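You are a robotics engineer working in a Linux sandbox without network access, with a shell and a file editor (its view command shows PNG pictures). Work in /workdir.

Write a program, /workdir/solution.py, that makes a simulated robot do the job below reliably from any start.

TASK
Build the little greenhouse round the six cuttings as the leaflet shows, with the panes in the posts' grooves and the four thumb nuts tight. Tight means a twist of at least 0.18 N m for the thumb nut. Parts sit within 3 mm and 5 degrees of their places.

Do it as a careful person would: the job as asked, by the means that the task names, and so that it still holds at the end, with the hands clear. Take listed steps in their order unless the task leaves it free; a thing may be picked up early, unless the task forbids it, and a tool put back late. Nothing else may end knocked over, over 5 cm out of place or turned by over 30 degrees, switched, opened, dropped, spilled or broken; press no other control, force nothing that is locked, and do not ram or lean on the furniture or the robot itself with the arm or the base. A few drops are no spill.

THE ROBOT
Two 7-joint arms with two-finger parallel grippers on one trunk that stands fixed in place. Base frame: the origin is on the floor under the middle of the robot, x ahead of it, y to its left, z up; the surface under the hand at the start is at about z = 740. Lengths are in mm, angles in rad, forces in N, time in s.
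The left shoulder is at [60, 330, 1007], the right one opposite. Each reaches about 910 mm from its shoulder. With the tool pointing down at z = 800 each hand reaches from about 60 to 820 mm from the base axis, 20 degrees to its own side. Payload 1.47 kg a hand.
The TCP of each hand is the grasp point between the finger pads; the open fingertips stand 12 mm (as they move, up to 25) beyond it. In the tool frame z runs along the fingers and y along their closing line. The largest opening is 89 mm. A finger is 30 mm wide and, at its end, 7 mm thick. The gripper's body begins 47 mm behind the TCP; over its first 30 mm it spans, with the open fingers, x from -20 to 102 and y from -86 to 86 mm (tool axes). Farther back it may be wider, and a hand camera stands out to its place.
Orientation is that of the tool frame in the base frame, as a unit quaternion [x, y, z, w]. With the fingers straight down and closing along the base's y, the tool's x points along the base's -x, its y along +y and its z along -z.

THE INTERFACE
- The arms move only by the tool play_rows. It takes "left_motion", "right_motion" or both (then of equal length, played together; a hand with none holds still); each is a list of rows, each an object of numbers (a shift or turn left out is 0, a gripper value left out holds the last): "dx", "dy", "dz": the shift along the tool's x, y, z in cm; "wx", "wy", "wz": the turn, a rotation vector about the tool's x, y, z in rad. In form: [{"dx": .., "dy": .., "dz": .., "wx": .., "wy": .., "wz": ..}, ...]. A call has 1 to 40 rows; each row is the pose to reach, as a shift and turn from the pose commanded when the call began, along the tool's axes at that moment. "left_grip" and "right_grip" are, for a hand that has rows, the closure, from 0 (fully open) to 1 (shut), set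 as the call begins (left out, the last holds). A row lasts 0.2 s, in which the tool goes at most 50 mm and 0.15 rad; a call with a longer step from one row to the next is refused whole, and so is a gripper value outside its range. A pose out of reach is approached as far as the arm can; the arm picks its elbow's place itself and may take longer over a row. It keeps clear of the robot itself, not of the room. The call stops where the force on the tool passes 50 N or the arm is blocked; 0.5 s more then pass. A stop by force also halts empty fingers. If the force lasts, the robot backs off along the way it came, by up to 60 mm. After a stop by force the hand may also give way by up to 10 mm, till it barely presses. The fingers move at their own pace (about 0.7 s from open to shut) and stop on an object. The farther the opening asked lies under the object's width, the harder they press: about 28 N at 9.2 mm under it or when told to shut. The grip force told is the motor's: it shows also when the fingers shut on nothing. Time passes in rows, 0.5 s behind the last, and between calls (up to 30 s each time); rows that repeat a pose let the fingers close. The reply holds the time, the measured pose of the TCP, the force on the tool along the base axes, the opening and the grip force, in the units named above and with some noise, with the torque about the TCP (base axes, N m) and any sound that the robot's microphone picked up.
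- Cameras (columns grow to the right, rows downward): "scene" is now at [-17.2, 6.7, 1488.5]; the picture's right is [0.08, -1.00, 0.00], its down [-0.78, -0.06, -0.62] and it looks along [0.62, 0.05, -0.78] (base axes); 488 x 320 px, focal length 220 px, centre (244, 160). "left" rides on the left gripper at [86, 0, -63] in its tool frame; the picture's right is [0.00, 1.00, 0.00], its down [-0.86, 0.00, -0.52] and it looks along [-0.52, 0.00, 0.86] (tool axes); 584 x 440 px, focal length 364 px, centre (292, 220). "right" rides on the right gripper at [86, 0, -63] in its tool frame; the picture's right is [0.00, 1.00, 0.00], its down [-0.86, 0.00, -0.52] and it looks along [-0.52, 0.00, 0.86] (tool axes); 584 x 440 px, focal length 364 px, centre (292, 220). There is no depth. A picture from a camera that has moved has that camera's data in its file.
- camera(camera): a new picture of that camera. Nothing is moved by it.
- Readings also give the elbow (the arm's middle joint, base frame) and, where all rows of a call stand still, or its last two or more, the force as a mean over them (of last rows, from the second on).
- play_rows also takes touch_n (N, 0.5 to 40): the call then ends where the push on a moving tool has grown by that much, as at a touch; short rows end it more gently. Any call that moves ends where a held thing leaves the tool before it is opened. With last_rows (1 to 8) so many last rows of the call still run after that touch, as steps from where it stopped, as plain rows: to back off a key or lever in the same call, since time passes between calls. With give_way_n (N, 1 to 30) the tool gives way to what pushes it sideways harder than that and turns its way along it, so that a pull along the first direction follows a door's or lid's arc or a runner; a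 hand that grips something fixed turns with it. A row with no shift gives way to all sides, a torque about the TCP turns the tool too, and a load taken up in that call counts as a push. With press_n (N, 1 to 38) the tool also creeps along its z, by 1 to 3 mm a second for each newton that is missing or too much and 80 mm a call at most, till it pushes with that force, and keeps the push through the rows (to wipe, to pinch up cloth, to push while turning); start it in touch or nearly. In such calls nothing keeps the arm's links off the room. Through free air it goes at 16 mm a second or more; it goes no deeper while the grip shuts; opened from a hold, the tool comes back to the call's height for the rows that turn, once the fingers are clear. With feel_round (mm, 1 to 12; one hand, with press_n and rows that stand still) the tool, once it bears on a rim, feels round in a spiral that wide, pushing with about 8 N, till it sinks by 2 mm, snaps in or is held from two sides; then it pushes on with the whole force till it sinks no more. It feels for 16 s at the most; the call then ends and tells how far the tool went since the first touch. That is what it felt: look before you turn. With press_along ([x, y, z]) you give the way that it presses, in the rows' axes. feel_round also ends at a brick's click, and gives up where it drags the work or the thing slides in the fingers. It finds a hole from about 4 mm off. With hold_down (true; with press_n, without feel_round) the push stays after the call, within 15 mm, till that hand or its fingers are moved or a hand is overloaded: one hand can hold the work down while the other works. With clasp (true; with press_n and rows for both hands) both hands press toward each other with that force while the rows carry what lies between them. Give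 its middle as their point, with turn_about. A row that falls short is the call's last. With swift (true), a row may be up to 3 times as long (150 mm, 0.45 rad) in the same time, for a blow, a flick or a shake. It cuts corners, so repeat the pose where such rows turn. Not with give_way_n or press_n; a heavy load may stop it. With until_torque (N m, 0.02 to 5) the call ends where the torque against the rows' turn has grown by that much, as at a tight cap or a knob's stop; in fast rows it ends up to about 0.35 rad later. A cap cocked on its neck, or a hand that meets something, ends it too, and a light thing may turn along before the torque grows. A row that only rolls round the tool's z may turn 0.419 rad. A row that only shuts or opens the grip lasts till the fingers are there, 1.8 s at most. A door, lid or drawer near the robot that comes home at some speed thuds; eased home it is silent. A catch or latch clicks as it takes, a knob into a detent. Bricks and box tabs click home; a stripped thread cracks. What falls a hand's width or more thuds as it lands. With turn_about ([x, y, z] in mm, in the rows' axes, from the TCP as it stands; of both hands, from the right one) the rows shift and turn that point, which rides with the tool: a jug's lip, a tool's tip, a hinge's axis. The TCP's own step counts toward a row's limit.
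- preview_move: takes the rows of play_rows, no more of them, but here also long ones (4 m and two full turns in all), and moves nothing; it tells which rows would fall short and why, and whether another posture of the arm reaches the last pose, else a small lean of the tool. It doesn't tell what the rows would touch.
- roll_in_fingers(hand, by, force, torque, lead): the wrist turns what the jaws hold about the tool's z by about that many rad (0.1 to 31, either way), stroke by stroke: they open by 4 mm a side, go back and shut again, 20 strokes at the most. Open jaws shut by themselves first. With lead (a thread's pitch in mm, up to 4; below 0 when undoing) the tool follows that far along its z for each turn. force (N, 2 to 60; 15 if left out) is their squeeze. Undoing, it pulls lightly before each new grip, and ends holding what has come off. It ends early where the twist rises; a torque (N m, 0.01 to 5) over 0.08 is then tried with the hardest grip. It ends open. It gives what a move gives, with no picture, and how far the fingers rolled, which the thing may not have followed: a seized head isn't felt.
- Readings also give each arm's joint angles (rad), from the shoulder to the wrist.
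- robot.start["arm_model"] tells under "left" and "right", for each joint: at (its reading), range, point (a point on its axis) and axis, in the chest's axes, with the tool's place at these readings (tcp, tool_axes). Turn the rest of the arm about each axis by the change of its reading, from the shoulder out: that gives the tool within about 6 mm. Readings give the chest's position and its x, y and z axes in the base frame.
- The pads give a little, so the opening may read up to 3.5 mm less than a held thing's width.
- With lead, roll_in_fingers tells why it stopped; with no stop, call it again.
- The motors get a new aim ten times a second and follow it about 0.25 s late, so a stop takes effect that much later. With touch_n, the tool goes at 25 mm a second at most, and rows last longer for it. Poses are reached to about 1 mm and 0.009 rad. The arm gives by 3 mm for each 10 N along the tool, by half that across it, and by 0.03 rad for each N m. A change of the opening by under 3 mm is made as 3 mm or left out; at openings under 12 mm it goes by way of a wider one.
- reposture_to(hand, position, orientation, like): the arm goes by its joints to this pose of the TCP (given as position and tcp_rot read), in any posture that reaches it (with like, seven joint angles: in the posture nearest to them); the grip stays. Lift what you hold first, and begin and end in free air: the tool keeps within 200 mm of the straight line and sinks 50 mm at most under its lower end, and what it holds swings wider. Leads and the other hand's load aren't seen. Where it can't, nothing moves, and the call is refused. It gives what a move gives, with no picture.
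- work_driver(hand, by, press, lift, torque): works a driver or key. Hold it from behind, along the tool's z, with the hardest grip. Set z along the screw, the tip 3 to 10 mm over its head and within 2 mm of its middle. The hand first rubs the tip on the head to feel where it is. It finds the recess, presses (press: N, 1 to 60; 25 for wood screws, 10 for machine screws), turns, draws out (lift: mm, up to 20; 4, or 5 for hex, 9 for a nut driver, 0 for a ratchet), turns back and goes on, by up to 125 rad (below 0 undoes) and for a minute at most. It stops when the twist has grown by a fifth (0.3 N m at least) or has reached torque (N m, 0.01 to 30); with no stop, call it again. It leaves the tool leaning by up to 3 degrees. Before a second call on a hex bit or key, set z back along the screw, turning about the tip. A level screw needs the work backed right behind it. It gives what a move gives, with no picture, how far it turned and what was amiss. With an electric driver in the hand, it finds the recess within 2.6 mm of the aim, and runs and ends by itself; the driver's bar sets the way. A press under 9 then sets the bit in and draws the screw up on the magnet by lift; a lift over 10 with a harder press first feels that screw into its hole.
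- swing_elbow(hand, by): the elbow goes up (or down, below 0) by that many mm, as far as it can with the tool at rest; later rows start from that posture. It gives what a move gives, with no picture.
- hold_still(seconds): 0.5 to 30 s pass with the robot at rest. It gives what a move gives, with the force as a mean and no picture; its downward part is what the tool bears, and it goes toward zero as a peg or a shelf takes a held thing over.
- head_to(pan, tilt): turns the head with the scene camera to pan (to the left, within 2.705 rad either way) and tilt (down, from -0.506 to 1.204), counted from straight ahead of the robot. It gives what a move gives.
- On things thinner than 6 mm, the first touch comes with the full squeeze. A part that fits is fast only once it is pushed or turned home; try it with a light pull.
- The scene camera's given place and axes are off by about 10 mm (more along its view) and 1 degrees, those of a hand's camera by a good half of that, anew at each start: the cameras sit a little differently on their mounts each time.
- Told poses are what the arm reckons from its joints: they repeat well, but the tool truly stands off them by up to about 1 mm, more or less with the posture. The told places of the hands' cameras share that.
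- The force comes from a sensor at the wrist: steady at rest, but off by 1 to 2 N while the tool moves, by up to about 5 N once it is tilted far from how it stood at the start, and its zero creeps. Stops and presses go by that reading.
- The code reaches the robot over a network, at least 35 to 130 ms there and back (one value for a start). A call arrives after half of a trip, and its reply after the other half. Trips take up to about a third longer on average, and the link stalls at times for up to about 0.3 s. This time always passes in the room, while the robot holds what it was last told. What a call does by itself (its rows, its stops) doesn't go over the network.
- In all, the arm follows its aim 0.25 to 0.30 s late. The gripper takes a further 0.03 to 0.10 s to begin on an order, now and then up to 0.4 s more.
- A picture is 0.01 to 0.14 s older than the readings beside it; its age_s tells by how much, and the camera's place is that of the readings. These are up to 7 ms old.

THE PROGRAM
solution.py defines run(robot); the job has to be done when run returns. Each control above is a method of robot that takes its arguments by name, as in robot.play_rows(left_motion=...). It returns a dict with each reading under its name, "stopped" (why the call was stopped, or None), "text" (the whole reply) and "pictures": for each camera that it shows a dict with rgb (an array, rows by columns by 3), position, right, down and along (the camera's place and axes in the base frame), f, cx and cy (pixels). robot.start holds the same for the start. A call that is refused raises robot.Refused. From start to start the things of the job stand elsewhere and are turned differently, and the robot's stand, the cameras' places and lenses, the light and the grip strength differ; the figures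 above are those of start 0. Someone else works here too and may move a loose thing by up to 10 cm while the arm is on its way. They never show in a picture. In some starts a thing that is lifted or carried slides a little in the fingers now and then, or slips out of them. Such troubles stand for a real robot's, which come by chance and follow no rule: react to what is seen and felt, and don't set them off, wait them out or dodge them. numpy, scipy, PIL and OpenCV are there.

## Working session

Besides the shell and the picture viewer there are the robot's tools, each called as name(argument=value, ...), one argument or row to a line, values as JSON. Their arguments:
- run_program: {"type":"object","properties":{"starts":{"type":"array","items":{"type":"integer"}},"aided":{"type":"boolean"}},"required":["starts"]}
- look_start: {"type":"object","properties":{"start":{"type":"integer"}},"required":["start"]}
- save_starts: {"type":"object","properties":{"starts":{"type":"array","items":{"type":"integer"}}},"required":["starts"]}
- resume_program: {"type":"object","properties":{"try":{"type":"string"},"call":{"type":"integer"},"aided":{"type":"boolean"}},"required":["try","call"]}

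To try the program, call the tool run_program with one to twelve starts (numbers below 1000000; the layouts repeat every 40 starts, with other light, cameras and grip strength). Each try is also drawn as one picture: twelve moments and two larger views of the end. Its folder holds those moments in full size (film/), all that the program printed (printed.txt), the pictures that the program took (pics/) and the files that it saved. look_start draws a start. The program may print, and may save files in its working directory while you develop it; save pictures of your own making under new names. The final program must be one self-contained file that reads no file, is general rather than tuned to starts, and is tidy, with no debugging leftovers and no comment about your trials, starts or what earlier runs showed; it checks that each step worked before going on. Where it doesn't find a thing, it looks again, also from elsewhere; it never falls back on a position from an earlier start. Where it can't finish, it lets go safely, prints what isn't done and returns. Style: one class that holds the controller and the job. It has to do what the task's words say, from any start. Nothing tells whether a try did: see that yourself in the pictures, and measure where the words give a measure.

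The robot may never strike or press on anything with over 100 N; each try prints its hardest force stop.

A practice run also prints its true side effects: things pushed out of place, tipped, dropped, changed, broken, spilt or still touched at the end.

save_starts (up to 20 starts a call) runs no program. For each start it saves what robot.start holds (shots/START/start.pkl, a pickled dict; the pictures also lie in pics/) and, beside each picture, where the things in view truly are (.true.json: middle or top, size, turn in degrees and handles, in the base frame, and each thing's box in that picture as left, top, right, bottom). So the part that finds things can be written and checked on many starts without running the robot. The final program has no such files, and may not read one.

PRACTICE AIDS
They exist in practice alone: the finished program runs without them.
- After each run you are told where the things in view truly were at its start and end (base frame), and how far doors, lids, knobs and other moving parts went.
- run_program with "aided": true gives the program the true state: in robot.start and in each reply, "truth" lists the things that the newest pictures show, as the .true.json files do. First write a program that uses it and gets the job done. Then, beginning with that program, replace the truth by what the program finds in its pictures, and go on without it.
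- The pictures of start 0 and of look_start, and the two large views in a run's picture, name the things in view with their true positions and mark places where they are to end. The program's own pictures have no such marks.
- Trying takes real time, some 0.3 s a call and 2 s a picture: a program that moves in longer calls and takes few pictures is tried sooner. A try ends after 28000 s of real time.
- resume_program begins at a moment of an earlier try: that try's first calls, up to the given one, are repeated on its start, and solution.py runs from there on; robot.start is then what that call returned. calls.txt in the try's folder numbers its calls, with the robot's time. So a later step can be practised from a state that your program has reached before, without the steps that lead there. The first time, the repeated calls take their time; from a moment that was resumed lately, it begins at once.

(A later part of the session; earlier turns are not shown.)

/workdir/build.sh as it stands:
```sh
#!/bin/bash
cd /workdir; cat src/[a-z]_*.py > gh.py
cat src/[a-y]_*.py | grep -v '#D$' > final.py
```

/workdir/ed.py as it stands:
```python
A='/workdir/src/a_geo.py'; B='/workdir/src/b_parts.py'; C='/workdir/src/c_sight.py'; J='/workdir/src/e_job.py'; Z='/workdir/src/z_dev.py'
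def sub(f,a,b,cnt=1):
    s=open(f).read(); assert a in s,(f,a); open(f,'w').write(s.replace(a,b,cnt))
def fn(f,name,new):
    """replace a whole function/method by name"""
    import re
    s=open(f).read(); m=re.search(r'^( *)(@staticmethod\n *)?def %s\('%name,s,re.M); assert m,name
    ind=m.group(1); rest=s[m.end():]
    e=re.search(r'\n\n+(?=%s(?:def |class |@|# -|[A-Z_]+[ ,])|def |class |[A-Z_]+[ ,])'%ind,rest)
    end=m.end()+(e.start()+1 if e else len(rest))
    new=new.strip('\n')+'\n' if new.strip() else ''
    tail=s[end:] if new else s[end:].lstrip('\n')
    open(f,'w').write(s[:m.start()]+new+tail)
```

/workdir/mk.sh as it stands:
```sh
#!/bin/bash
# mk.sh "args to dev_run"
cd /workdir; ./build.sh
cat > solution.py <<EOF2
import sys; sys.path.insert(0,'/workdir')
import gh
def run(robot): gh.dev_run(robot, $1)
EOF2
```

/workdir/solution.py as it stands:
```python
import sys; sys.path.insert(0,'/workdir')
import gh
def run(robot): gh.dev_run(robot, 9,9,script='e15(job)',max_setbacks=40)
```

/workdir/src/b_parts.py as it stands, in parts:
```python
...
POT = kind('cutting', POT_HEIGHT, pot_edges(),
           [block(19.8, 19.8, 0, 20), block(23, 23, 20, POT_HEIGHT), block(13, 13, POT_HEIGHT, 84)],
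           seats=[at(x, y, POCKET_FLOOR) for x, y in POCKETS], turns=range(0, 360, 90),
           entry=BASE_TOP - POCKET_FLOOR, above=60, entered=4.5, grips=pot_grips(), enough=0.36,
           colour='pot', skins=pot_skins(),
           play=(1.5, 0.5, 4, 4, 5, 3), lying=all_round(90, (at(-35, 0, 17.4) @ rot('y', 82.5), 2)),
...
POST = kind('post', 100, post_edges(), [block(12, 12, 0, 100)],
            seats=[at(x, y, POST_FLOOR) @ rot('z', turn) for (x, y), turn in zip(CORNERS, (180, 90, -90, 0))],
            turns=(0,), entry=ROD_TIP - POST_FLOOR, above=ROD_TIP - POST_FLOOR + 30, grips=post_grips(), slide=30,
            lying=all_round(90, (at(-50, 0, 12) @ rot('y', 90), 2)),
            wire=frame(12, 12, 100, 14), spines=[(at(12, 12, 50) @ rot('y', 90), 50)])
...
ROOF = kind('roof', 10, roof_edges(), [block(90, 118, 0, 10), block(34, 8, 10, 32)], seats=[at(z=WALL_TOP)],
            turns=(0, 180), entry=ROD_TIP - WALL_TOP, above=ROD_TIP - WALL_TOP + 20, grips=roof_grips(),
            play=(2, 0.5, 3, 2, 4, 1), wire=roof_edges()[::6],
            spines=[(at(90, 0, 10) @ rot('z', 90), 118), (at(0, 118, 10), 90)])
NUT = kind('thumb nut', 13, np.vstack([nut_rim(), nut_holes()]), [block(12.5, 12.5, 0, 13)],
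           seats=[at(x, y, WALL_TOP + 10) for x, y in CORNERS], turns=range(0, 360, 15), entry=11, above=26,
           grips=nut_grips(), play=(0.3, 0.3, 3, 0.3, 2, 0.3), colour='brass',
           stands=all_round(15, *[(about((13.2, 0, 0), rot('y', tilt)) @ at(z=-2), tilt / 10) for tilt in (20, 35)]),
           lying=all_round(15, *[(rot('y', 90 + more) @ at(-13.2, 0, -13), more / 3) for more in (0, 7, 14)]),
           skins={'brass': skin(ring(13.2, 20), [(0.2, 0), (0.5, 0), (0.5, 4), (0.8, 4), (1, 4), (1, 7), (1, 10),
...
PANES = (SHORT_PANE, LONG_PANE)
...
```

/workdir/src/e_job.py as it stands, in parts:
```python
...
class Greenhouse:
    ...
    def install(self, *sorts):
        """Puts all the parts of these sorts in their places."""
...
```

```bash
cd /workdir; sed -n 960,1325p src/e_job.py
```

```text
        part.lost = True
        for _ in range(6):
            stopped = self.call('roll_in_fingers', hand=hand, by=25, lead=1, torque=NUT_TORQUE)['stopped'] or ''
            part.pose = self.tcp(hand) @ part.in_hand
            height = part.pose[2, 3] - goal[2, 3]
            log('  rolled', stopped, height, self.now[hand + '_grip_width'], self.now['text'][-25:].split()[-1])  #D
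            if stopped or height < -3:
                break
        self.set_fingers(hand, part.width + 10)
        self.back_off(hand)
        if 'torque' not in stopped:
            raise Setback(f'a thumb nut is not tight ({stopped})')
        part.lost = False

    def confirm(self, hand, part, seat):
        """Checks in pictures that the part which the hand has just left sits in its seat; a pane shows that from aside."""
        sort, above = part.kind, at(z=15) @ self.tcp(hand)
        views = self.look_from(hand, [above @ at(y=side) for side in (60, -60)]) if sort in PANES else [self.snap(hand)]
        for turn in (70, -70, None):
            if sort is not ROOF:
                self.shows_base(views, hand)
            goal = self.base @ seat
            T, support = fit_seated(views, sort, goal, self.solids(part, opaque=True))
            off = inv(goal) @ T
            views and self.dev_draw('done', views[-1], [(sort.edges, T)])  #D
            log('  confirm', sort.name, support, off[:3, 3], np.degrees(turn_of(off)), self.dev_error(sort, T))  #D
            if support > (0.35 if sort in PANES else 0.25) and sits(off):
                part.seat = seat
                return
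            views += self.look_from(hand, [above @ rot('z', turn)]) if turn else []
        part.pose, part.lost = T, support < 0.35
        raise Setback(f'a {sort.name} does not sit')

    def carry_out(self, move):
        hand, part, goal, seat = move.hand, move.part, move.goal.pose, move.goal.seat
        if part.kind in (*PANES, ROOF) and seat is not None:
            before, above = self.base, at(z=part.kind.above) @ goal @ inv(move.way.in_hand)
            shifts = ((-40, 0, -60), (30, 0, -40), (0, 0, -20)) if part.kind is ROOF else ((0, 60, 0), (0, -60, 0))
            views = self.look_from(hand, [above @ at(*shift) for shift in shifts], opening=OPEN)
            if views:
                self.measure_base(views, hand)
            goal = levelled(self.base @ inv(before) @ goal, goal[2, 3])
        self.take(hand, part, move.way)
        if not (part.kind is NUT and self.rod_of(part)):
            if seat is None:
                return self.park(hand, goal)
            goal = self.insert_pane(hand, goal, views) if part.kind in PANES else self.insert(hand, goal)
        self.settle(hand, goal)
        if part.kind is NUT:
            self.tighten(hand, goal)
        else:
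            self.let_go(hand)
        self.confirm(hand, part, seat)

    def nuts_in(self, room):
        return [nut for nut in self.loose(NUT) if gap(moved(nut.pose, NUT.solid), room) < 6]

    def make_room(self, room):
        """Parks a nut that lies in the room somewhere else; tells if it did."""
        before, self.keep_free = self.keep_free, joined(self.keep_free, room)
        move, self.keep_free = self.next_move(self.nuts_in(room), []), before
        if move is not None:
            self.carry_out(move)
        return move is not None

    def make_way(self, parts, seats):
        """Parks a nut if only nuts keep the hands from these parts; tells if it did."""
        move = self.next_move(parts, seats, self.loose(NUT)) if parts and parts[0].kind is not NUT else None
        if move is None:
            return False
        tools = [move.part.pose @ move.way.tool, move.goal.pose @ inv(move.way.in_hand)]
        hand = gripper(self.opening_for(move.part, move.way))
        room = moved([T @ at(z=-back) for T in tools for back in (0, BACK_OFF / 2, BACK_OFF)], hand)
        return self.make_room(joined(room, shrunk(moved(move.goal.pose, move.part.kind.solid), -3)))

    # ------------------------------------------------------------ parts that can't be taken where they lie

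    def way_to_brink(self, part, give):
        """The first of two straight shifts that bring the pane to jut out over the table's edge, and the room for both.

        The pane may brush past things by the give, and is to come off the nuts that it lies on.
        """
        sort, (low, high) = part.kind, self.board
        flat, middle = laid_flat(sort, part.pose), middle_of(sort, part.pose) * (1, 1, 0)
        things, brink = over_board(self.obstacles(part, *self.loose(NUT))), low[0] + sort.top / 2 - OVERHANG
        goals, nuts = self.holder_goals(part, self.loose(NUT)), [moved(nut.pose, NUT.solid) for nut in self.loose(NUT)]
        nuts = joined(*[nut for nut in nuts if gap(moved(flat, sort.solid), nut) < 0])

        def clear(T, way):
            room = gaps(swept(sort, T, way), things, 5)
            return (room >= np.minimum(room[0] - 1 + 0.5 * np.arange(len(room)), 4) - give).all()

        firsts = [np.array([x, y, 0.0]) for x, y in itertools.product(range(-180, 181, 30), repeat=2)
                  if x == y == 0 or middle[0] + x > brink + 20 and low[1] + 50 < middle[1] + y < high[1] - 50]
        firsts = [first for first in firsts if clear(part.pose, first)]
        ends = [np.array([brink - middle[0], y, 0.0]) for y in range(-400, 401, 25)
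                if low[1] + 50 < middle[1] + y < high[1] - 50]
        for end in sorted(ends, key=lambda end: norm(end) + 150 * (gap(moved(at(*end) @ flat, sort.solid), nuts) < 3)):
            there = at(*end) @ flat
            ways = sorted(firsts, key=lambda first: norm(first) + norm(end - first) + 30 * first.any())
            for first in [first for first in ways if first.any() or end[0] < -20 or not end[1]]:
                if clear(at(*first) @ flat if first.any() else part.pose, end - first):
                    if gap(moved(there, sort.solid), things) > 3 and self.plan(part, goals, 50, pose=there, but=self.loose(NUT)):
                        room = joined(swept(sort, part.pose, first), swept(sort, at(*first) @ flat, end - first))
                        return first if first.any() else end, room
                    break
        return None

    def way_over_holders(self, part):
        """The shift that brings a pane which lies on the holders within reach, and the room for it."""
        nuts = self.loose(NUT)
        for way in np.outer((0, 45, 90, 135), (-1, 0, 0)):
            if self.plan(part, self.holder_goals(part, nuts), 50, pose=at(*way) @ part.pose, but=nuts):
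                return way, swept(part.kind, part.pose, way)
        return None

    def press_for(self, part, way):
        """A hand and a pose in which its shut fingers can press on the part and go that way with it, or None."""
        things, middle, options = self.obstacles(part), middle_of(part.kind, part.pose), []
        if part.kind in PANES:
            points = [carry(part.pose, (x, 0, part.kind.top / 2 + z)) + 5 * UP
                      for x, z in itertools.product((0, 25, -25, 45, -45), (0, 18, -18, 33, -33))]
            points = [point for point in points if point[0] + way[0] > self.board[0][0] + 22]
        else:
            points = [middle + (middle[2] - BOARD_Z) * UP]
        for point, side, lean in itertools.product(points, range(0, 360, 30), (0, 12, 24, 36, -15, -30)):
            T = grip(point, side, lean, 0, depth=-4 * np.sin(np.radians(abs(lean))), shift=11 * np.sign(lean)).tool
            path = np.array([at(*(k * way + height * UP)) @ T for k, height in ((0, 40), (0, 0), (1, 0), (1, 40))])
            options += [(self.effort(hand, path).mean() + norm(point - middle) / 12, hand, path) for hand in SIDES]
        for cost, hand, path in sorted(options, key=lambda option: option[0]):
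            poses = np.concatenate([np.linspace(A, B, 8) for A, B in zip(path, path[1:])])
            if np.isfinite(cost) and gap(moved(poses, gripper(0)), things) > 3:
                return hand, path[0]
        return None

    def draw(self, part, way, force):
        """Presses a fingertip on the part and draws it that way; returns the hand, or None if none gets at it."""
        hand, above = self.press_for(part, way) or (None, None)
        if hand is not None:
            self.travel(hand, above, 0)
            self.shift(hand, -60 * UP, 4, touch_n=3)
            start = self.tcp(hand)
            poses = [at(*shift) @ start for shift in np.linspace((0, 0, 0), way, 2 + int(norm(way) / 7))]
            self.play(hand, [start] * 4 + poses + poses[-1:] * 2, start, press_n=force, press_along=(-start[2, :3]).tolist())
            log('  drawn', way, start[:3, 3], (self.tcp(hand) - start)[:3, 3], tilt_of(start @ DOWN), self.now[hand + '_wrist_force'])  #D
            self.shift(hand, 45 * UP, 8)
        return hand

    def draw_out(self, part):
        """Draws a part that no hand can take to where it has more room; tells if it could."""
        if part.kind is not NUT and (part.kind in (*PANES, ROOF) or tilt_of(part.pose) < 45):
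            return False
        things, middle, (low, high) = over_board(self.obstacles(part)), middle_of(part.kind, part.pose), self.board

        def merit(way):
            room = gaps(swept(part.kind, part.pose, way), things, 45).reshape(-1, len(part.kind.solid)).min(1)
            inside = min(*((middle + way)[:2] - low), *(high - (middle + way)[:2]))
            return min(room[-1], inside - 15) - norm(way) / 8 if room.min() > min(room[0], 3) - 1.5 else -np.inf

        ways = [length * rot('z', turn)[:3, 0] for turn in range(0, 360, 15) for length in (25, 50, 80, 120)]
        for way in [way for way in sorted(ways, key=merit, reverse=True) if merit(way) > -5][:40]:
            if self.draw(part, way, 4.5):
                part.pose, part.lost, self.upset = at(*way) @ part.pose, True, True
                return True
        return False

    def drag(self, part):
        """Draws a pane that lies flat toward where it can be taken by its faces; tells if it could."""
        if not lies_flat(part):
            return False
        on_holders = abs(bottoms(part.pose[None], part.kind.solid)[0] - BOARD_Z - HOLDER_TOP) < 8
        found = self.way_over_holders(part) if on_holders else self.way_to_brink(part, 0) or self.way_to_brink(part, 6)
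        log('drag', found and found[0])  #D
        if not found or norm(found[0]) < 1.5:
            return False
        way, room = found
        if self.make_room(room):
            return True
        for share in (1, 0.6, 0.3):
            leg = share * way * min(1, 150 / norm(way))
            hand = self.draw(part, leg, 6)
            if hand is not None:
                part.pose = at(*leg) @ (part.pose if on_holders else laid_flat(part.kind, part.pose))
                for nut in self.nuts_in(room):
                    nut.lost = self.upset = True
                self.measure_part(part, self.look_down(hand, part), 0.5)
                return True
        return False

    # ------------------------------------------------------------ the job

    def empty_hands(self):
        """Gets both hands empty and clear of things."""
        for hand in SIDES:
            if self.held[hand] is not None:
                self.set_aside(hand)
            elif gap(moved(self.tcp(hand), self.body(hand)), self.obstacles()) < 15:
                self.set_fingers(hand, max(self.opening[hand], self.now[hand + '_grip_width'] + RELEASE))
                self.back_off(hand)

    def check_base(self):
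        """Finds the base afresh, in case it has been moved; it is taken to be in place if something hides it."""
        hand, before = 'left' if self.base[1, 3] > 0 else 'right', self.base
        views = self.look(hand, carry(self.base, BASE_TOP * UP), 400, (0, 60))
        if views and not self.shows_base(views, hand):
            T, support = self.sight_base(views, before)
            if support > 0.3 and self.shows_base(views, hand, levelled(T, BOARD_Z)):
                self.base_home = at(*(self.base - before)[:2, 3]) @ self.base_home

    def work_off(self, pending, act):
        """Acts until nothing is pending; after a setback it first finds what has gone astray.

        It gives up after too many setbacks or moves that have brought no part into its seat.
        """
        spent, seated = 0, 0
        while True:
            try:
                if self.upset:
                    self.empty_hands()
                    self.check_base()
                    self.find_lost()
                    self.upset = False
                if not pending():
                    return
                if spent > PATIENCE:
                    raise Setback('the work makes no headway')
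                act()
                spent += 1
            except Setback as trouble:
                print('Setback:', trouble)
                log('SETBACK', trouble)  #D
                self.dev_setback(trouble)  #D
                spent, self.upset = spent + 2, True
                if spent > PATIENCE:
                    raise
            count = sum(part.seat is not None for part in self.parts)
            spent, seated = 0 if count > seated else spent, max(count, seated)

    def move_one(self, *choices):
        """Makes the easiest move for the first of these pairs of parts and seats that allows one."""
        for parts, seats in choices:
            move = self.next_move(parts, seats)
            if parts and parts[0].kind in PANES and not (move and tilt_of(move.goal.pose) < 5) and self.drag(parts[0]):
                return None
            if move is not None:
                return self.carry_out(move)
        if not any(self.make_way(parts, seats) or any(map(self.draw_out, parts)) for parts, seats in choices):
            raise Setback('no hand can take the next part')

    def working_place(self):
        """The nearest place of the base at which an upright hand reaches each nut."""
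        for back in range(0, 200, 5):
            base = at(x=-back) @ self.base
            tools = [at(*carry(base @ seat, (0, 0, NUT.above + 45))) @ DOWN for seat in NUT.seats]
            if all(max(arm_state(hand, T)[0][0] for hand in SIDES) > 14 for T in tools):
                break
        return base

    def pinch_for(self, goal, grips):
        """A hand and one of the grips that serve to slide the base to the goal."""
        things = joined(self.fixtures, self.solids(), moved(self.base, BASE.solid[1:]))
        options = [(way.cost + self.effort(hand, np.array([T @ way.tool @ at(z=z) for T in (self.base, goal) for z in (0, -90)])).sum(),
                    hand, way) for hand in SIDES for way in grips]
        for cost, hand, way in sorted(options, key=lambda option: option[0]):
            poses = [self.base @ way.tool @ at(z=-z) for z in range(0, 91, 30)]
            if np.isfinite(cost) and gap(moved(poses, gripper(way.width + 16)), things) > 2:
                return hand, way
        raise Setback('no hand can take hold of the base')

    def near_base(self, sort, margin):
        """The loose parts that lie within a margin of where the base is or is to go."""
        return [part for part in self.loose(sort) if gap(moved(part.pose, sort.solid), self.keep_free, 99) < margin]

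    def clear_way(self):
        """Parks a nut that lies in the base's way, or puts a pot that does into a pocket."""
        self.move_one((self.near_base(POT, 12), self.free_seats(POT)[::-1][:3]), (self.near_base(NUT, 6), []),
                      (self.loose(POT), self.free_seats(POT)[2:]))

    def slide_base(self, goal, grips, ease=0):
        """Slides the base to the goal; with ease the hand rises so far and takes weight off it."""
        hand, way = self.pinch_for(goal, grips)
        self.travel(hand, self.base @ way.tool @ at(z=-90), way.width + 16)
        view = self.snap(hand)
        self.measure_base([view], hand)
        if self.nudge(hand, view.tool, self.base @ way.tool, np.zeros(3), 5, touch_n=5):
            raise Setback('the hand met something on its way to the base')
        width = self.set_fingers(hand, 0)
        self.shift(hand, ease * UP)
        for _ in range(3):
            start, before = self.tcp(hand), levelled(self.base, BOARD_Z)
            stopped = self.nudge(hand, start, levelled(goal, BOARD_Z) @ inv(before) @ start, np.zeros(3), 6)
            log('  slid', width, stopped, self.now[hand + '_wrist_force'], self.now[hand + '_wrist_torque'])  #D
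            self.base = levelled(self.tcp(hand) @ inv(start) @ before, BOARD_Z)
            if stopped or not self.shows_base([self.snap(hand)], hand) or astray(self.base, goal) < 1.5:
                break
        self.shift(hand, -ease * UP)
        self.set_fingers(hand, way.width + 16)
        self.shift(hand, -90 * self.tcp(hand)[:3, 2], 12)
        self.measure_base([self.snap(hand)], hand)

    def bring_near(self):
        """Draws the base to where all its rods are within reach."""
        goal = self.working_place()
        self.keep_free = moved(goal, solid((-96, 96 + apart(goal, self.base), -124, 124, 0, 200)))
        self.work_off(lambda: (self.base - goal)[0, 3] > 4,
                      lambda: self.clear_way() if self.near_base(POT, 12) + self.near_base(NUT, 6) else self.slide_base(goal, RIB_GRIPS))

    def install(self, *sorts):
        """Puts all the parts of these sorts in their places."""
        def act():
            if not any(map(self.loose, sorts)):
                self.find_missing()
            parts = [part for sort in sorts for part in self.loose(sort)]
            if not parts:
                raise Setback(f'a {next(filter(self.missing, sorts)).name} was not found')
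            fallen_or_in_front = sorted(parts, key=lambda part: (tilt_of(part.pose) < 6, part.pose[0, 3]))
            groups = [[part] for part in fallen_or_in_front] if sorts == PANES else [parts]
            self.move_one(*[(group, self.free_seats(group[0].kind)) for group in groups])

        if POST in sorts:
            self.work_off(lambda: self.near_base(NUT, 25), lambda: self.move_one((self.near_base(NUT, 25), [])))
        self.work_off(lambda: any(map(self.free_seats, sorts)), act)

    def finish(self):
        """Slides the greenhouse back by its handle to where its base stood, and takes the hands away."""
        for _ in range(2):
            try:
                if astray(self.base, self.base_home) > 2.2:
                    self.slide_base(self.base_home, HANDLE_GRIPS, 3)
            except Setback as trouble:
                print('Setback:', trouble)
                self.empty_hands()
                self.check_base()
        self.rest(*SIDES)

    def give_up(self, trouble):
        """Lets go of whatever is held, takes the hands away and tells what isn't done."""
        for way_out in (self.empty_hands, self.lay_down, lambda: self.rest(*SIDES)):
            try:
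                way_out()
            except Setback as more:
                print('Setback:', more)
        print('Stopped:', trouble)
        for sort in filter(self.free_seats, STEPS):
            print(f'Not done: {len(self.free_seats(sort))} x {sort.name}')

    def lay_down(self):
        """Lowers what a hand still holds until it touches, and lets go of it."""
        for hand in SIDES:
            if self.held[hand] is not None:
                self.shift(hand, (TABLE_Z - self.tcp(hand)[2, 3]) * UP, 5, touch_n=3)
                self.let_go(hand)

    def stages(self):
        return [self.survey, self.bring_near] + [lambda sorts=sorts: self.install(*sorts) for sorts in ((POT,), (POST,), PANES, (ROOF,), (NUT,))] + [self.finish]


def run(robot):
    job = Greenhouse(robot)
    try:
        for stage in job.stages():
            stage()
    except Setback as trouble:
        job.give_up(trouble)
    else:
        print('The greenhouse is built and its four nuts are tight.')
```

```bash
cd /workdir; ls runs/056*; grep -n "def e15" -A45 exp.py; for f in runs/056*/*/log.txt runs/056*/log.txt; do [ -f $f ] && grep -E "squared|end |press|TRUE|turn" $f | cut -c1-170 | head -40; done
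```

```text
calls.txt
end.pkl
film
film.png
joints.txt
log.txt
o080_measure.jpg
o083_measure.jpg
o112_hover.jpg
o118_hover.jpg
o124_hover.jpg
o135_measure.jpg
o138_measure.jpg
o167_hover.jpg
o171_hover.jpg
o177_hover.jpg
o183_hover.jpg
pics
printed.txt
solution.py
study063.pkl
study074.pkl
views.pkl
114:def e15(job):
115-    job.survey()
116-    for kind,offset in ((LONG_PANE,1),(SHORT_PANE,0)):
117-        part=min(job.loose(kind),key=lambda p:p.pose[0,3]); home=levelled(part.pose,BOARD_Z)
118-        m=job.plan(part,job.seat_goals(kind,kind.seats[:1]),50); h=m.hand
119-        job.take(h,part,m.way); above=at(z=150)@home@inv(part.in_hand)
120-        for turn in (6,-6):
121-            keep=part.as_taken
122-            part.as_taken=about(np.zeros(3),rot('y',turn))@keep
123-            job.square_up(h)
124-            part.as_taken=part.in_hand=keep
125-            log('TRY turned',turn); job.measure_pane(h,above)
126-            job.square_up(h)
127-            log('TRY squared'); job.measure_pane(h,above)
128-        real=job.let_go
129-        class Done(Exception): pass
130-        def fake(hand): raise Done()
131-        job.let_go=fake
132-        for err in (at(y=1.5),at(y=-2)@rot('z',0.7),at(y=0.7)@rot('z',-1)):
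133-            try: job.park(h,home@err@(np.eye(4) if (inv(home)@job.tcp(h)@part.in_hand)[0,0]>-2 else np.eye(4)))
134-            except Done: log('TRY parked done')
135-        del job.let_go
136-        job.let_go(h); part.pose=home
89 174s  press 0 0 0.00 [-0.7 1.9 0.5] [0.4, -1.0, 2.5]
89 174s  squared 75 -30 0 0.00
90 176s TRY turned 6
92 178s  end 60 -20 -50 0 0.0 [-0. -0. 0.] -0.00
95 186s  press 0 0 -1.92 [-1.1 -0.9 0.] [0.6, 1.2, 2.9]
95 186s  squared 15 -15 0 -1.92
96 188s TRY squared
98 190s  end 60 -20 -50 0 0.0 [0. -0. 0.] -0.00
101 199s  press 0 0 -2.04 [-1. -2. -0.3] [0.8, 0.9, 2.8]
101 199s  squared 45 -15 -30 -2.04
102 200s TRY turned -6
104 204s  end 60 -20 -50 0 0.0 [0. 0. 0.] -0.00
107 212s  press 0 0 -1.96 [-1. 1.4 0.9] [0.4, -0.8, 2.2]
107 212s  squared 15 -15 0 -1.96
108 214s TRY squared
110 215s  end 60 -20 -50 0 0.0 [0. -0. 0.] -0.00
115 228s  press 2 0 6.20 [-0.4 -0.3 -18.] [2.2, 0.3, 0.4]
121 243s  press 2 0 13.62 [-0.9 -0.3 -9.] [-1.5, -0.1, 0.1]
127 257s  press 2 0 16.69 [0. 0.2 -7.4] [0.2, 0.2, -0.3]
144 290s  press 0 0 -0.09 [-0.6 0. 0.] [0.3, 0.2, 2.3]
144 290s  squared -90 0 0 -0.09
145 292s TRY turned 6
147 293s  end -80 -20 -100 0 0.90971315 [-0. -0. 0.] -0.40
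150 300s  press 0 0 -1.02 [-1.8 0.1 -0.1] [0.8, 0.3, 2.6]
150 300s  squared -15 0 0 -1.02
151 302s TRY squared
153 303s  end -80 -20 -100 0 0.9274761 [0.41 0. -0.58] -0.80
156 311s  press 0 0 -0.67 [-2. 1. 0.2] [0.8, -0.9, 2.5]
156 311s  squared -15 0 0 -0.67
157 313s TRY turned -6
159 314s  end -80 -20 -100 0 0.9365027 [1.07 0. 0.32] -5.60
162 322s  press 0 0 -0.56 [-1.1 0. 0.] [0.7, -0.1, 2.4]
162 322s  squared -15 0 0 -0.56
163 324s TRY squared
165 325s  end -80 -20 -100 0 0.9356792 [1.07 0. 0.32] -5.40
174 347s  press 2 0 24.17 [0.3 -0.3 0.] [1.2, -0.5, 2.6]
180 359s  press 2 0 18.96 [-0.7 -0.7 -4.9] [-0.9, -1.7, 0.0]
```

```bash
cd /workdir; cat src/z_dev.py
```

```text
# ======== development only
import pickle, os, time, re, resource
np.set_printoptions(linewidth=220, suppress=True, precision=2)
DEV = SimpleNamespace(file=None, truth=[], calls=0, pics=0, draw=True, job=None, max_setbacks=3, cheat=True, drop=None, drop_at=None, rng=np.random.default_rng(5), setbacks=0)


def log(*words):
    text = ' '.join('%.2f' % w if isinstance(w, float) else str(w) for w in words)
    text = re.sub(r'stopped in row (\d+) \(\w+ hand\): the force on the tool changed[^\[]*?(line[^\[]*?)?(?= -?\d|$| \[)', r'touch@\1', text)
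    text = re.sub(r' +', ' ', text).replace('[ ', '[').replace(' ]', ']')
    if DEV.file is None:
        print(text)
    else:
        DEV.file.write('%d %.0fs %s\n' % (DEV.calls, DEV.job.now.get('clock', 0), text)); DEV.file.flush()


class Proxy:
    def __init__(self, robot):
        self.r, self.start, self.Refused = robot, robot.start, robot.Refused

    def __getattr__(self, name):
        def call(**k):
            DEV.calls += 1
            out = getattr(self.r, name)(**k)
            DEV.pics += len(out.get('pictures') or {})
            if name != 'camera':
                with open('joints.txt', 'a') as f:
                    for h in SIDES:
                        if h + '_motion' in k or k.get('hand') == h:
                            f.write('%d %s %s %s %s\n' % (DEV.calls, h, np.round(out[h + '_position']), np.round(np.degrees(out[h + '_joint angles'])), np.round(out[h + '_elbow'])))
            if out.get('truth'):
                DEV.truth = out['truth']
            if out.get('stopped') and 'touch_n' not in k:
                log('    stop', name, out['stopped'])
            if out.get('sound'):
                log('    sound', out['sound'])
            return out
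        return call


def dev_error(self, sort, T):
    c = carry(T, [0, 0, {'cutting': 42, 'roof': 16}.get(sort.name, sort.top / 2)])
    near = [t for t in DEV.truth if sort.name in t['name']]
    if not near:
        return ''
    t = min(near, key=lambda t: norm(c - t['centre']))
    period = {'cutting': 90, 'post': 360, 'thumb nut': 1}.get(sort.name, 180)
    yaw = wrap(bearing(T[:3, 0]) + (90 if sort is ROOF else 0) - t['yaw'], period)
    return 'err %s yaw %.0f tilt %.0f/%.0f' % (np.round(c - t['centre'], 1), yaw, tilt_of(T), t['tilt']) if norm(c - t['centre']) < 40 else 'err far'


def dev_draw(self, tag, view, items):
    if not DEV.draw:
        return
    im = np.clip(view.image, 0, 255).astype('u1').copy()
    for edges, T in items:
        P, _, _, s = facing(view.pose[:3, 3], edges, T)
        for u in project(view, P[s])[0]:
            if abs(u).max() < 3000:
                cv2.circle(im, tuple(np.round(u * 16).astype(int).tolist()), 9, (255, 0, 0), -1, cv2.LINE_AA, 4)
    cv2.imwrite('o%03d_%s.jpg' % (DEV.calls, tag), im[:, :, ::-1], [cv2.IMWRITE_JPEG_QUALITY, 90])


def light(view):
    return SimpleNamespace(**{**vars(view), 'slopes': None, 'image': view.image.astype(np.float16)})


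def dev_study(self, sort, place, views):
    pickle.dump((sort.name, place, [light(v) for v in views], DEV.truth, self.blockers()), open('study%03d.pkl' % DEV.calls, 'wb'))


def dev_setback(self, trouble):
    DEV.setbacks += 1
    if DEV.setbacks > DEV.max_setbacks or str(trouble).endswith(('was not found', 'next part')) and DEV.setbacks > 0 and getattr(DEV, 'last', 0) == str(trouble):
        raise RuntimeError('too many: %s' % trouble)
    DEV.last = str(trouble)
    if 0:
        raise RuntimeError('too many: %s' % trouble)


def dev_refind(self):
    for part in [p for p in self.parts if p.lost and DEV.truth]:
        k = part.kind
        others = [carry(self.pose(p), [0, 0, {'cutting': 42, 'roof': 16}.get(k.name, k.top / 2)]) for p in self.parts if p.kind is k and p is not part]
        near = [t for t in DEV.truth if k.name in t['name'] and all(norm(c - t['centre']) > 12 for c in others) and norm((t['centre'] - part.pose[:3, 3])[:2]) < 200]
        log('TRUE', [(t['centre'], t['yaw'], t['tilt']) for t in near])


def dev_view(self, hand, view):
    with open('views.pkl', 'ab') as f:
        part = self.held[hand]
        pickle.dump(dict(n=DEV.calls, hand=hand, pose=view.pose, tool=view.tool, balance=self.balance[hand], w=self.now[hand + '_grip_width'], base=self.base, truth=DEV.truth,
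                         held=part and (part.kind.name, part.in_hand),
                         parts=[(p.kind.name, self.pose(p), p.seat is not None) for p in self.parts]), f)


def dev_route(self, hand, start, goal, way, poses, things):
    part = self.held[hand]
    if apart(start, goal) > 100:
        h = bottoms(poses @ part.in_hand, part.kind.solid) - BOARD_Z
        log('  route', 'low' if len(way) > 2 else 'HIGH', len(poses), 'harm %.0f' % self.harm(hand, poses, things), np.round(h[::3]).astype(int))


real_take, real_play = Greenhouse.take, Greenhouse.play


def take(self, hand, part, way):
    DEV.drop_at = None
    real_take(self, hand, part, way)
    plan = (DEV.drop or {}).get(part.kind.name)
    if isinstance(plan, list):
        DEV.drop_at = plan.pop(0) if plan else None
    elif plan and DEV.rng.random() < plan:
        DEV.drop_at = int(DEV.rng.integers(3, 32))


def play(self, hand, poses, start=None, opening=None, **options):
    part, poses = self.held[hand], list(poses)
    if part is None or DEV.drop_at is None or options or opening is not None:
        DEV.drop_at = None if options else DEV.drop_at
        return real_play(self, hand, poses, start, opening, **options)
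    if len(poses) < DEV.drop_at:
        DEV.drop_at -= len(poses)
        return real_play(self, hand, poses, start)
    real_play(self, hand, poses[:DEV.drop_at], start)
    DEV.drop_at, self.held[hand], part.pose, part.lost = None, None, self.tcp(hand) @ part.in_hand, True
    real_play(self, hand, [self.tcp(hand)] * 4, opening=part.width + 14)
    log('DROP', part.kind.name, part.pose[:3, 3] - self.base[:3, 3], tilt_of(part.pose))
    raise Setback(f'a {part.kind.name} was dropped')


for f in (take, play, dev_route, dev_error, dev_draw, dev_study, dev_setback, dev_view, dev_refind):
    setattr(Greenhouse, f.__name__, f)


def dev_save(job, name):
    saved = {key: value for key, value in vars(job).items() if key != 'robot'}
    saved['now'] = {key: value for key, value in job.now.items() if key != 'pictures'}
    saved['parts'] = [SimpleNamespace(**{**vars(p), 'kind': p.kind.name, 'seat': None if p.seat is None else [s is p.seat for s in p.kind.seats].index(True)}) for p in job.parts]
    saved['held'] = {h: p and [q is p for q in job.parts].index(True) for h, p in job.held.items()}
    saved['counts'] = DEV.calls, DEV.pics
    pickle.dump(saved, open(name, 'wb'))


def dev_load(job, state):
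    saved = pickle.load(open(state, 'rb'))
    DEV.calls, DEV.pics = saved.pop('counts')
    vars(job).update(saved)
    for part in job.parts:
        part.kind = next(k for k in STEPS if k.name == part.kind)
        part.seat = None if part.seat is None else part.kind.seats[part.seat]
    job.held = {h: None if k is None else job.parts[k] for h, k in job.held.items()}
    if job.board:
        job.fixtures = joined(job.fixtures[:1], furniture(*job.board), job.fixtures[9:])


def dev_run(robot, first=0, last=99, state=None, script=None, **options):
    vars(DEV).update(options)
    DEV.rng = np.random.default_rng(options.get('seed', int(robot.start['left_position'][0] * 10)))
    job = DEV.job = Greenhouse(Proxy(robot))
    DEV.file = open('log.txt', 'w')
    DEV.t_shut, DEV.p_shut = 0, 0
    if state:
        dev_load(job, state)
    try:
        if script:
            import exp
            eval(script, vars(exp), {'job': job})
        for k, stage in list(enumerate(job.stages()))[first:last + 1]:
            t = time.process_time()
            stage()
            dev_save(job, 'state%d.pkl' % k)
            log('== stage', k, 'done; cpu %.0f' % (time.process_time() - t), 'MB', resource.getrusage(0).ru_maxrss >> 10)
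        print('ok')
    except Exception as e:
        import traceback
        DEV.file.write(traceback.format_exc()); DEV.file.flush()
        print('FAILED', repr(e)[:200])
    dev_save(job, 'end.pkl')
    print('calls', DEV.calls)
```

```bash
cd /workdir; cat > t34.py <<'EOF'
from ed import *
sub(J, """        return [self.survey, self.bring_near] + [lambda sorts=sorts: self.install(*sorts) for sorts in ((POT,), (POST,), PANES, (ROOF,), (NUT,))] + [self.finish]
""", """        \"\"\"The whole job, in the leaflet's order.\"\"\"
        steps = [functools.partial(self.install, *sorts) for sorts in ((POT,), (POST,), PANES, (ROOF,), (NUT,))]
        return [self.survey, self.bring_near, *steps, self.finish]
""", 1)
EOF
python3 t34.py; head -30 src/a_geo.py
```

```text
"""Builds the little greenhouse round the six cuttings, in the leaflet's order.

Poses are 4x4 matrices in the robot's base frame; lengths are in mm and angles in degrees.
Every part has its origin in the middle of its underside, with z up.
"""
import itertools
from types import SimpleNamespace

import cv2
import numpy as np
from numpy.linalg import inv, norm
from scipy.optimize import least_squares
from scipy.spatial.transform import Rotation


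# ---------------------------------------------------------------- poses

def at(x=0.0, y=0.0, z=0.0):
    T = np.eye(4)
    T[:3, 3] = x, y, z
    return T


def step(shift, turn):
    """The pose of a shift and a rotation vector in rad."""
    T = at(*shift)
    T[:3, :3] = cv2.Rodrigues(np.array(turn, float))[0]
    return T
```

```bash
cd /workdir; sed -i 's/^import itertools$/import functools\nimport itertools/' src/a_geo.py; ./mk.sh "0,7,max_setbacks=40"; python3 -c "import gh; print('ok')"
```

```text
ok
```

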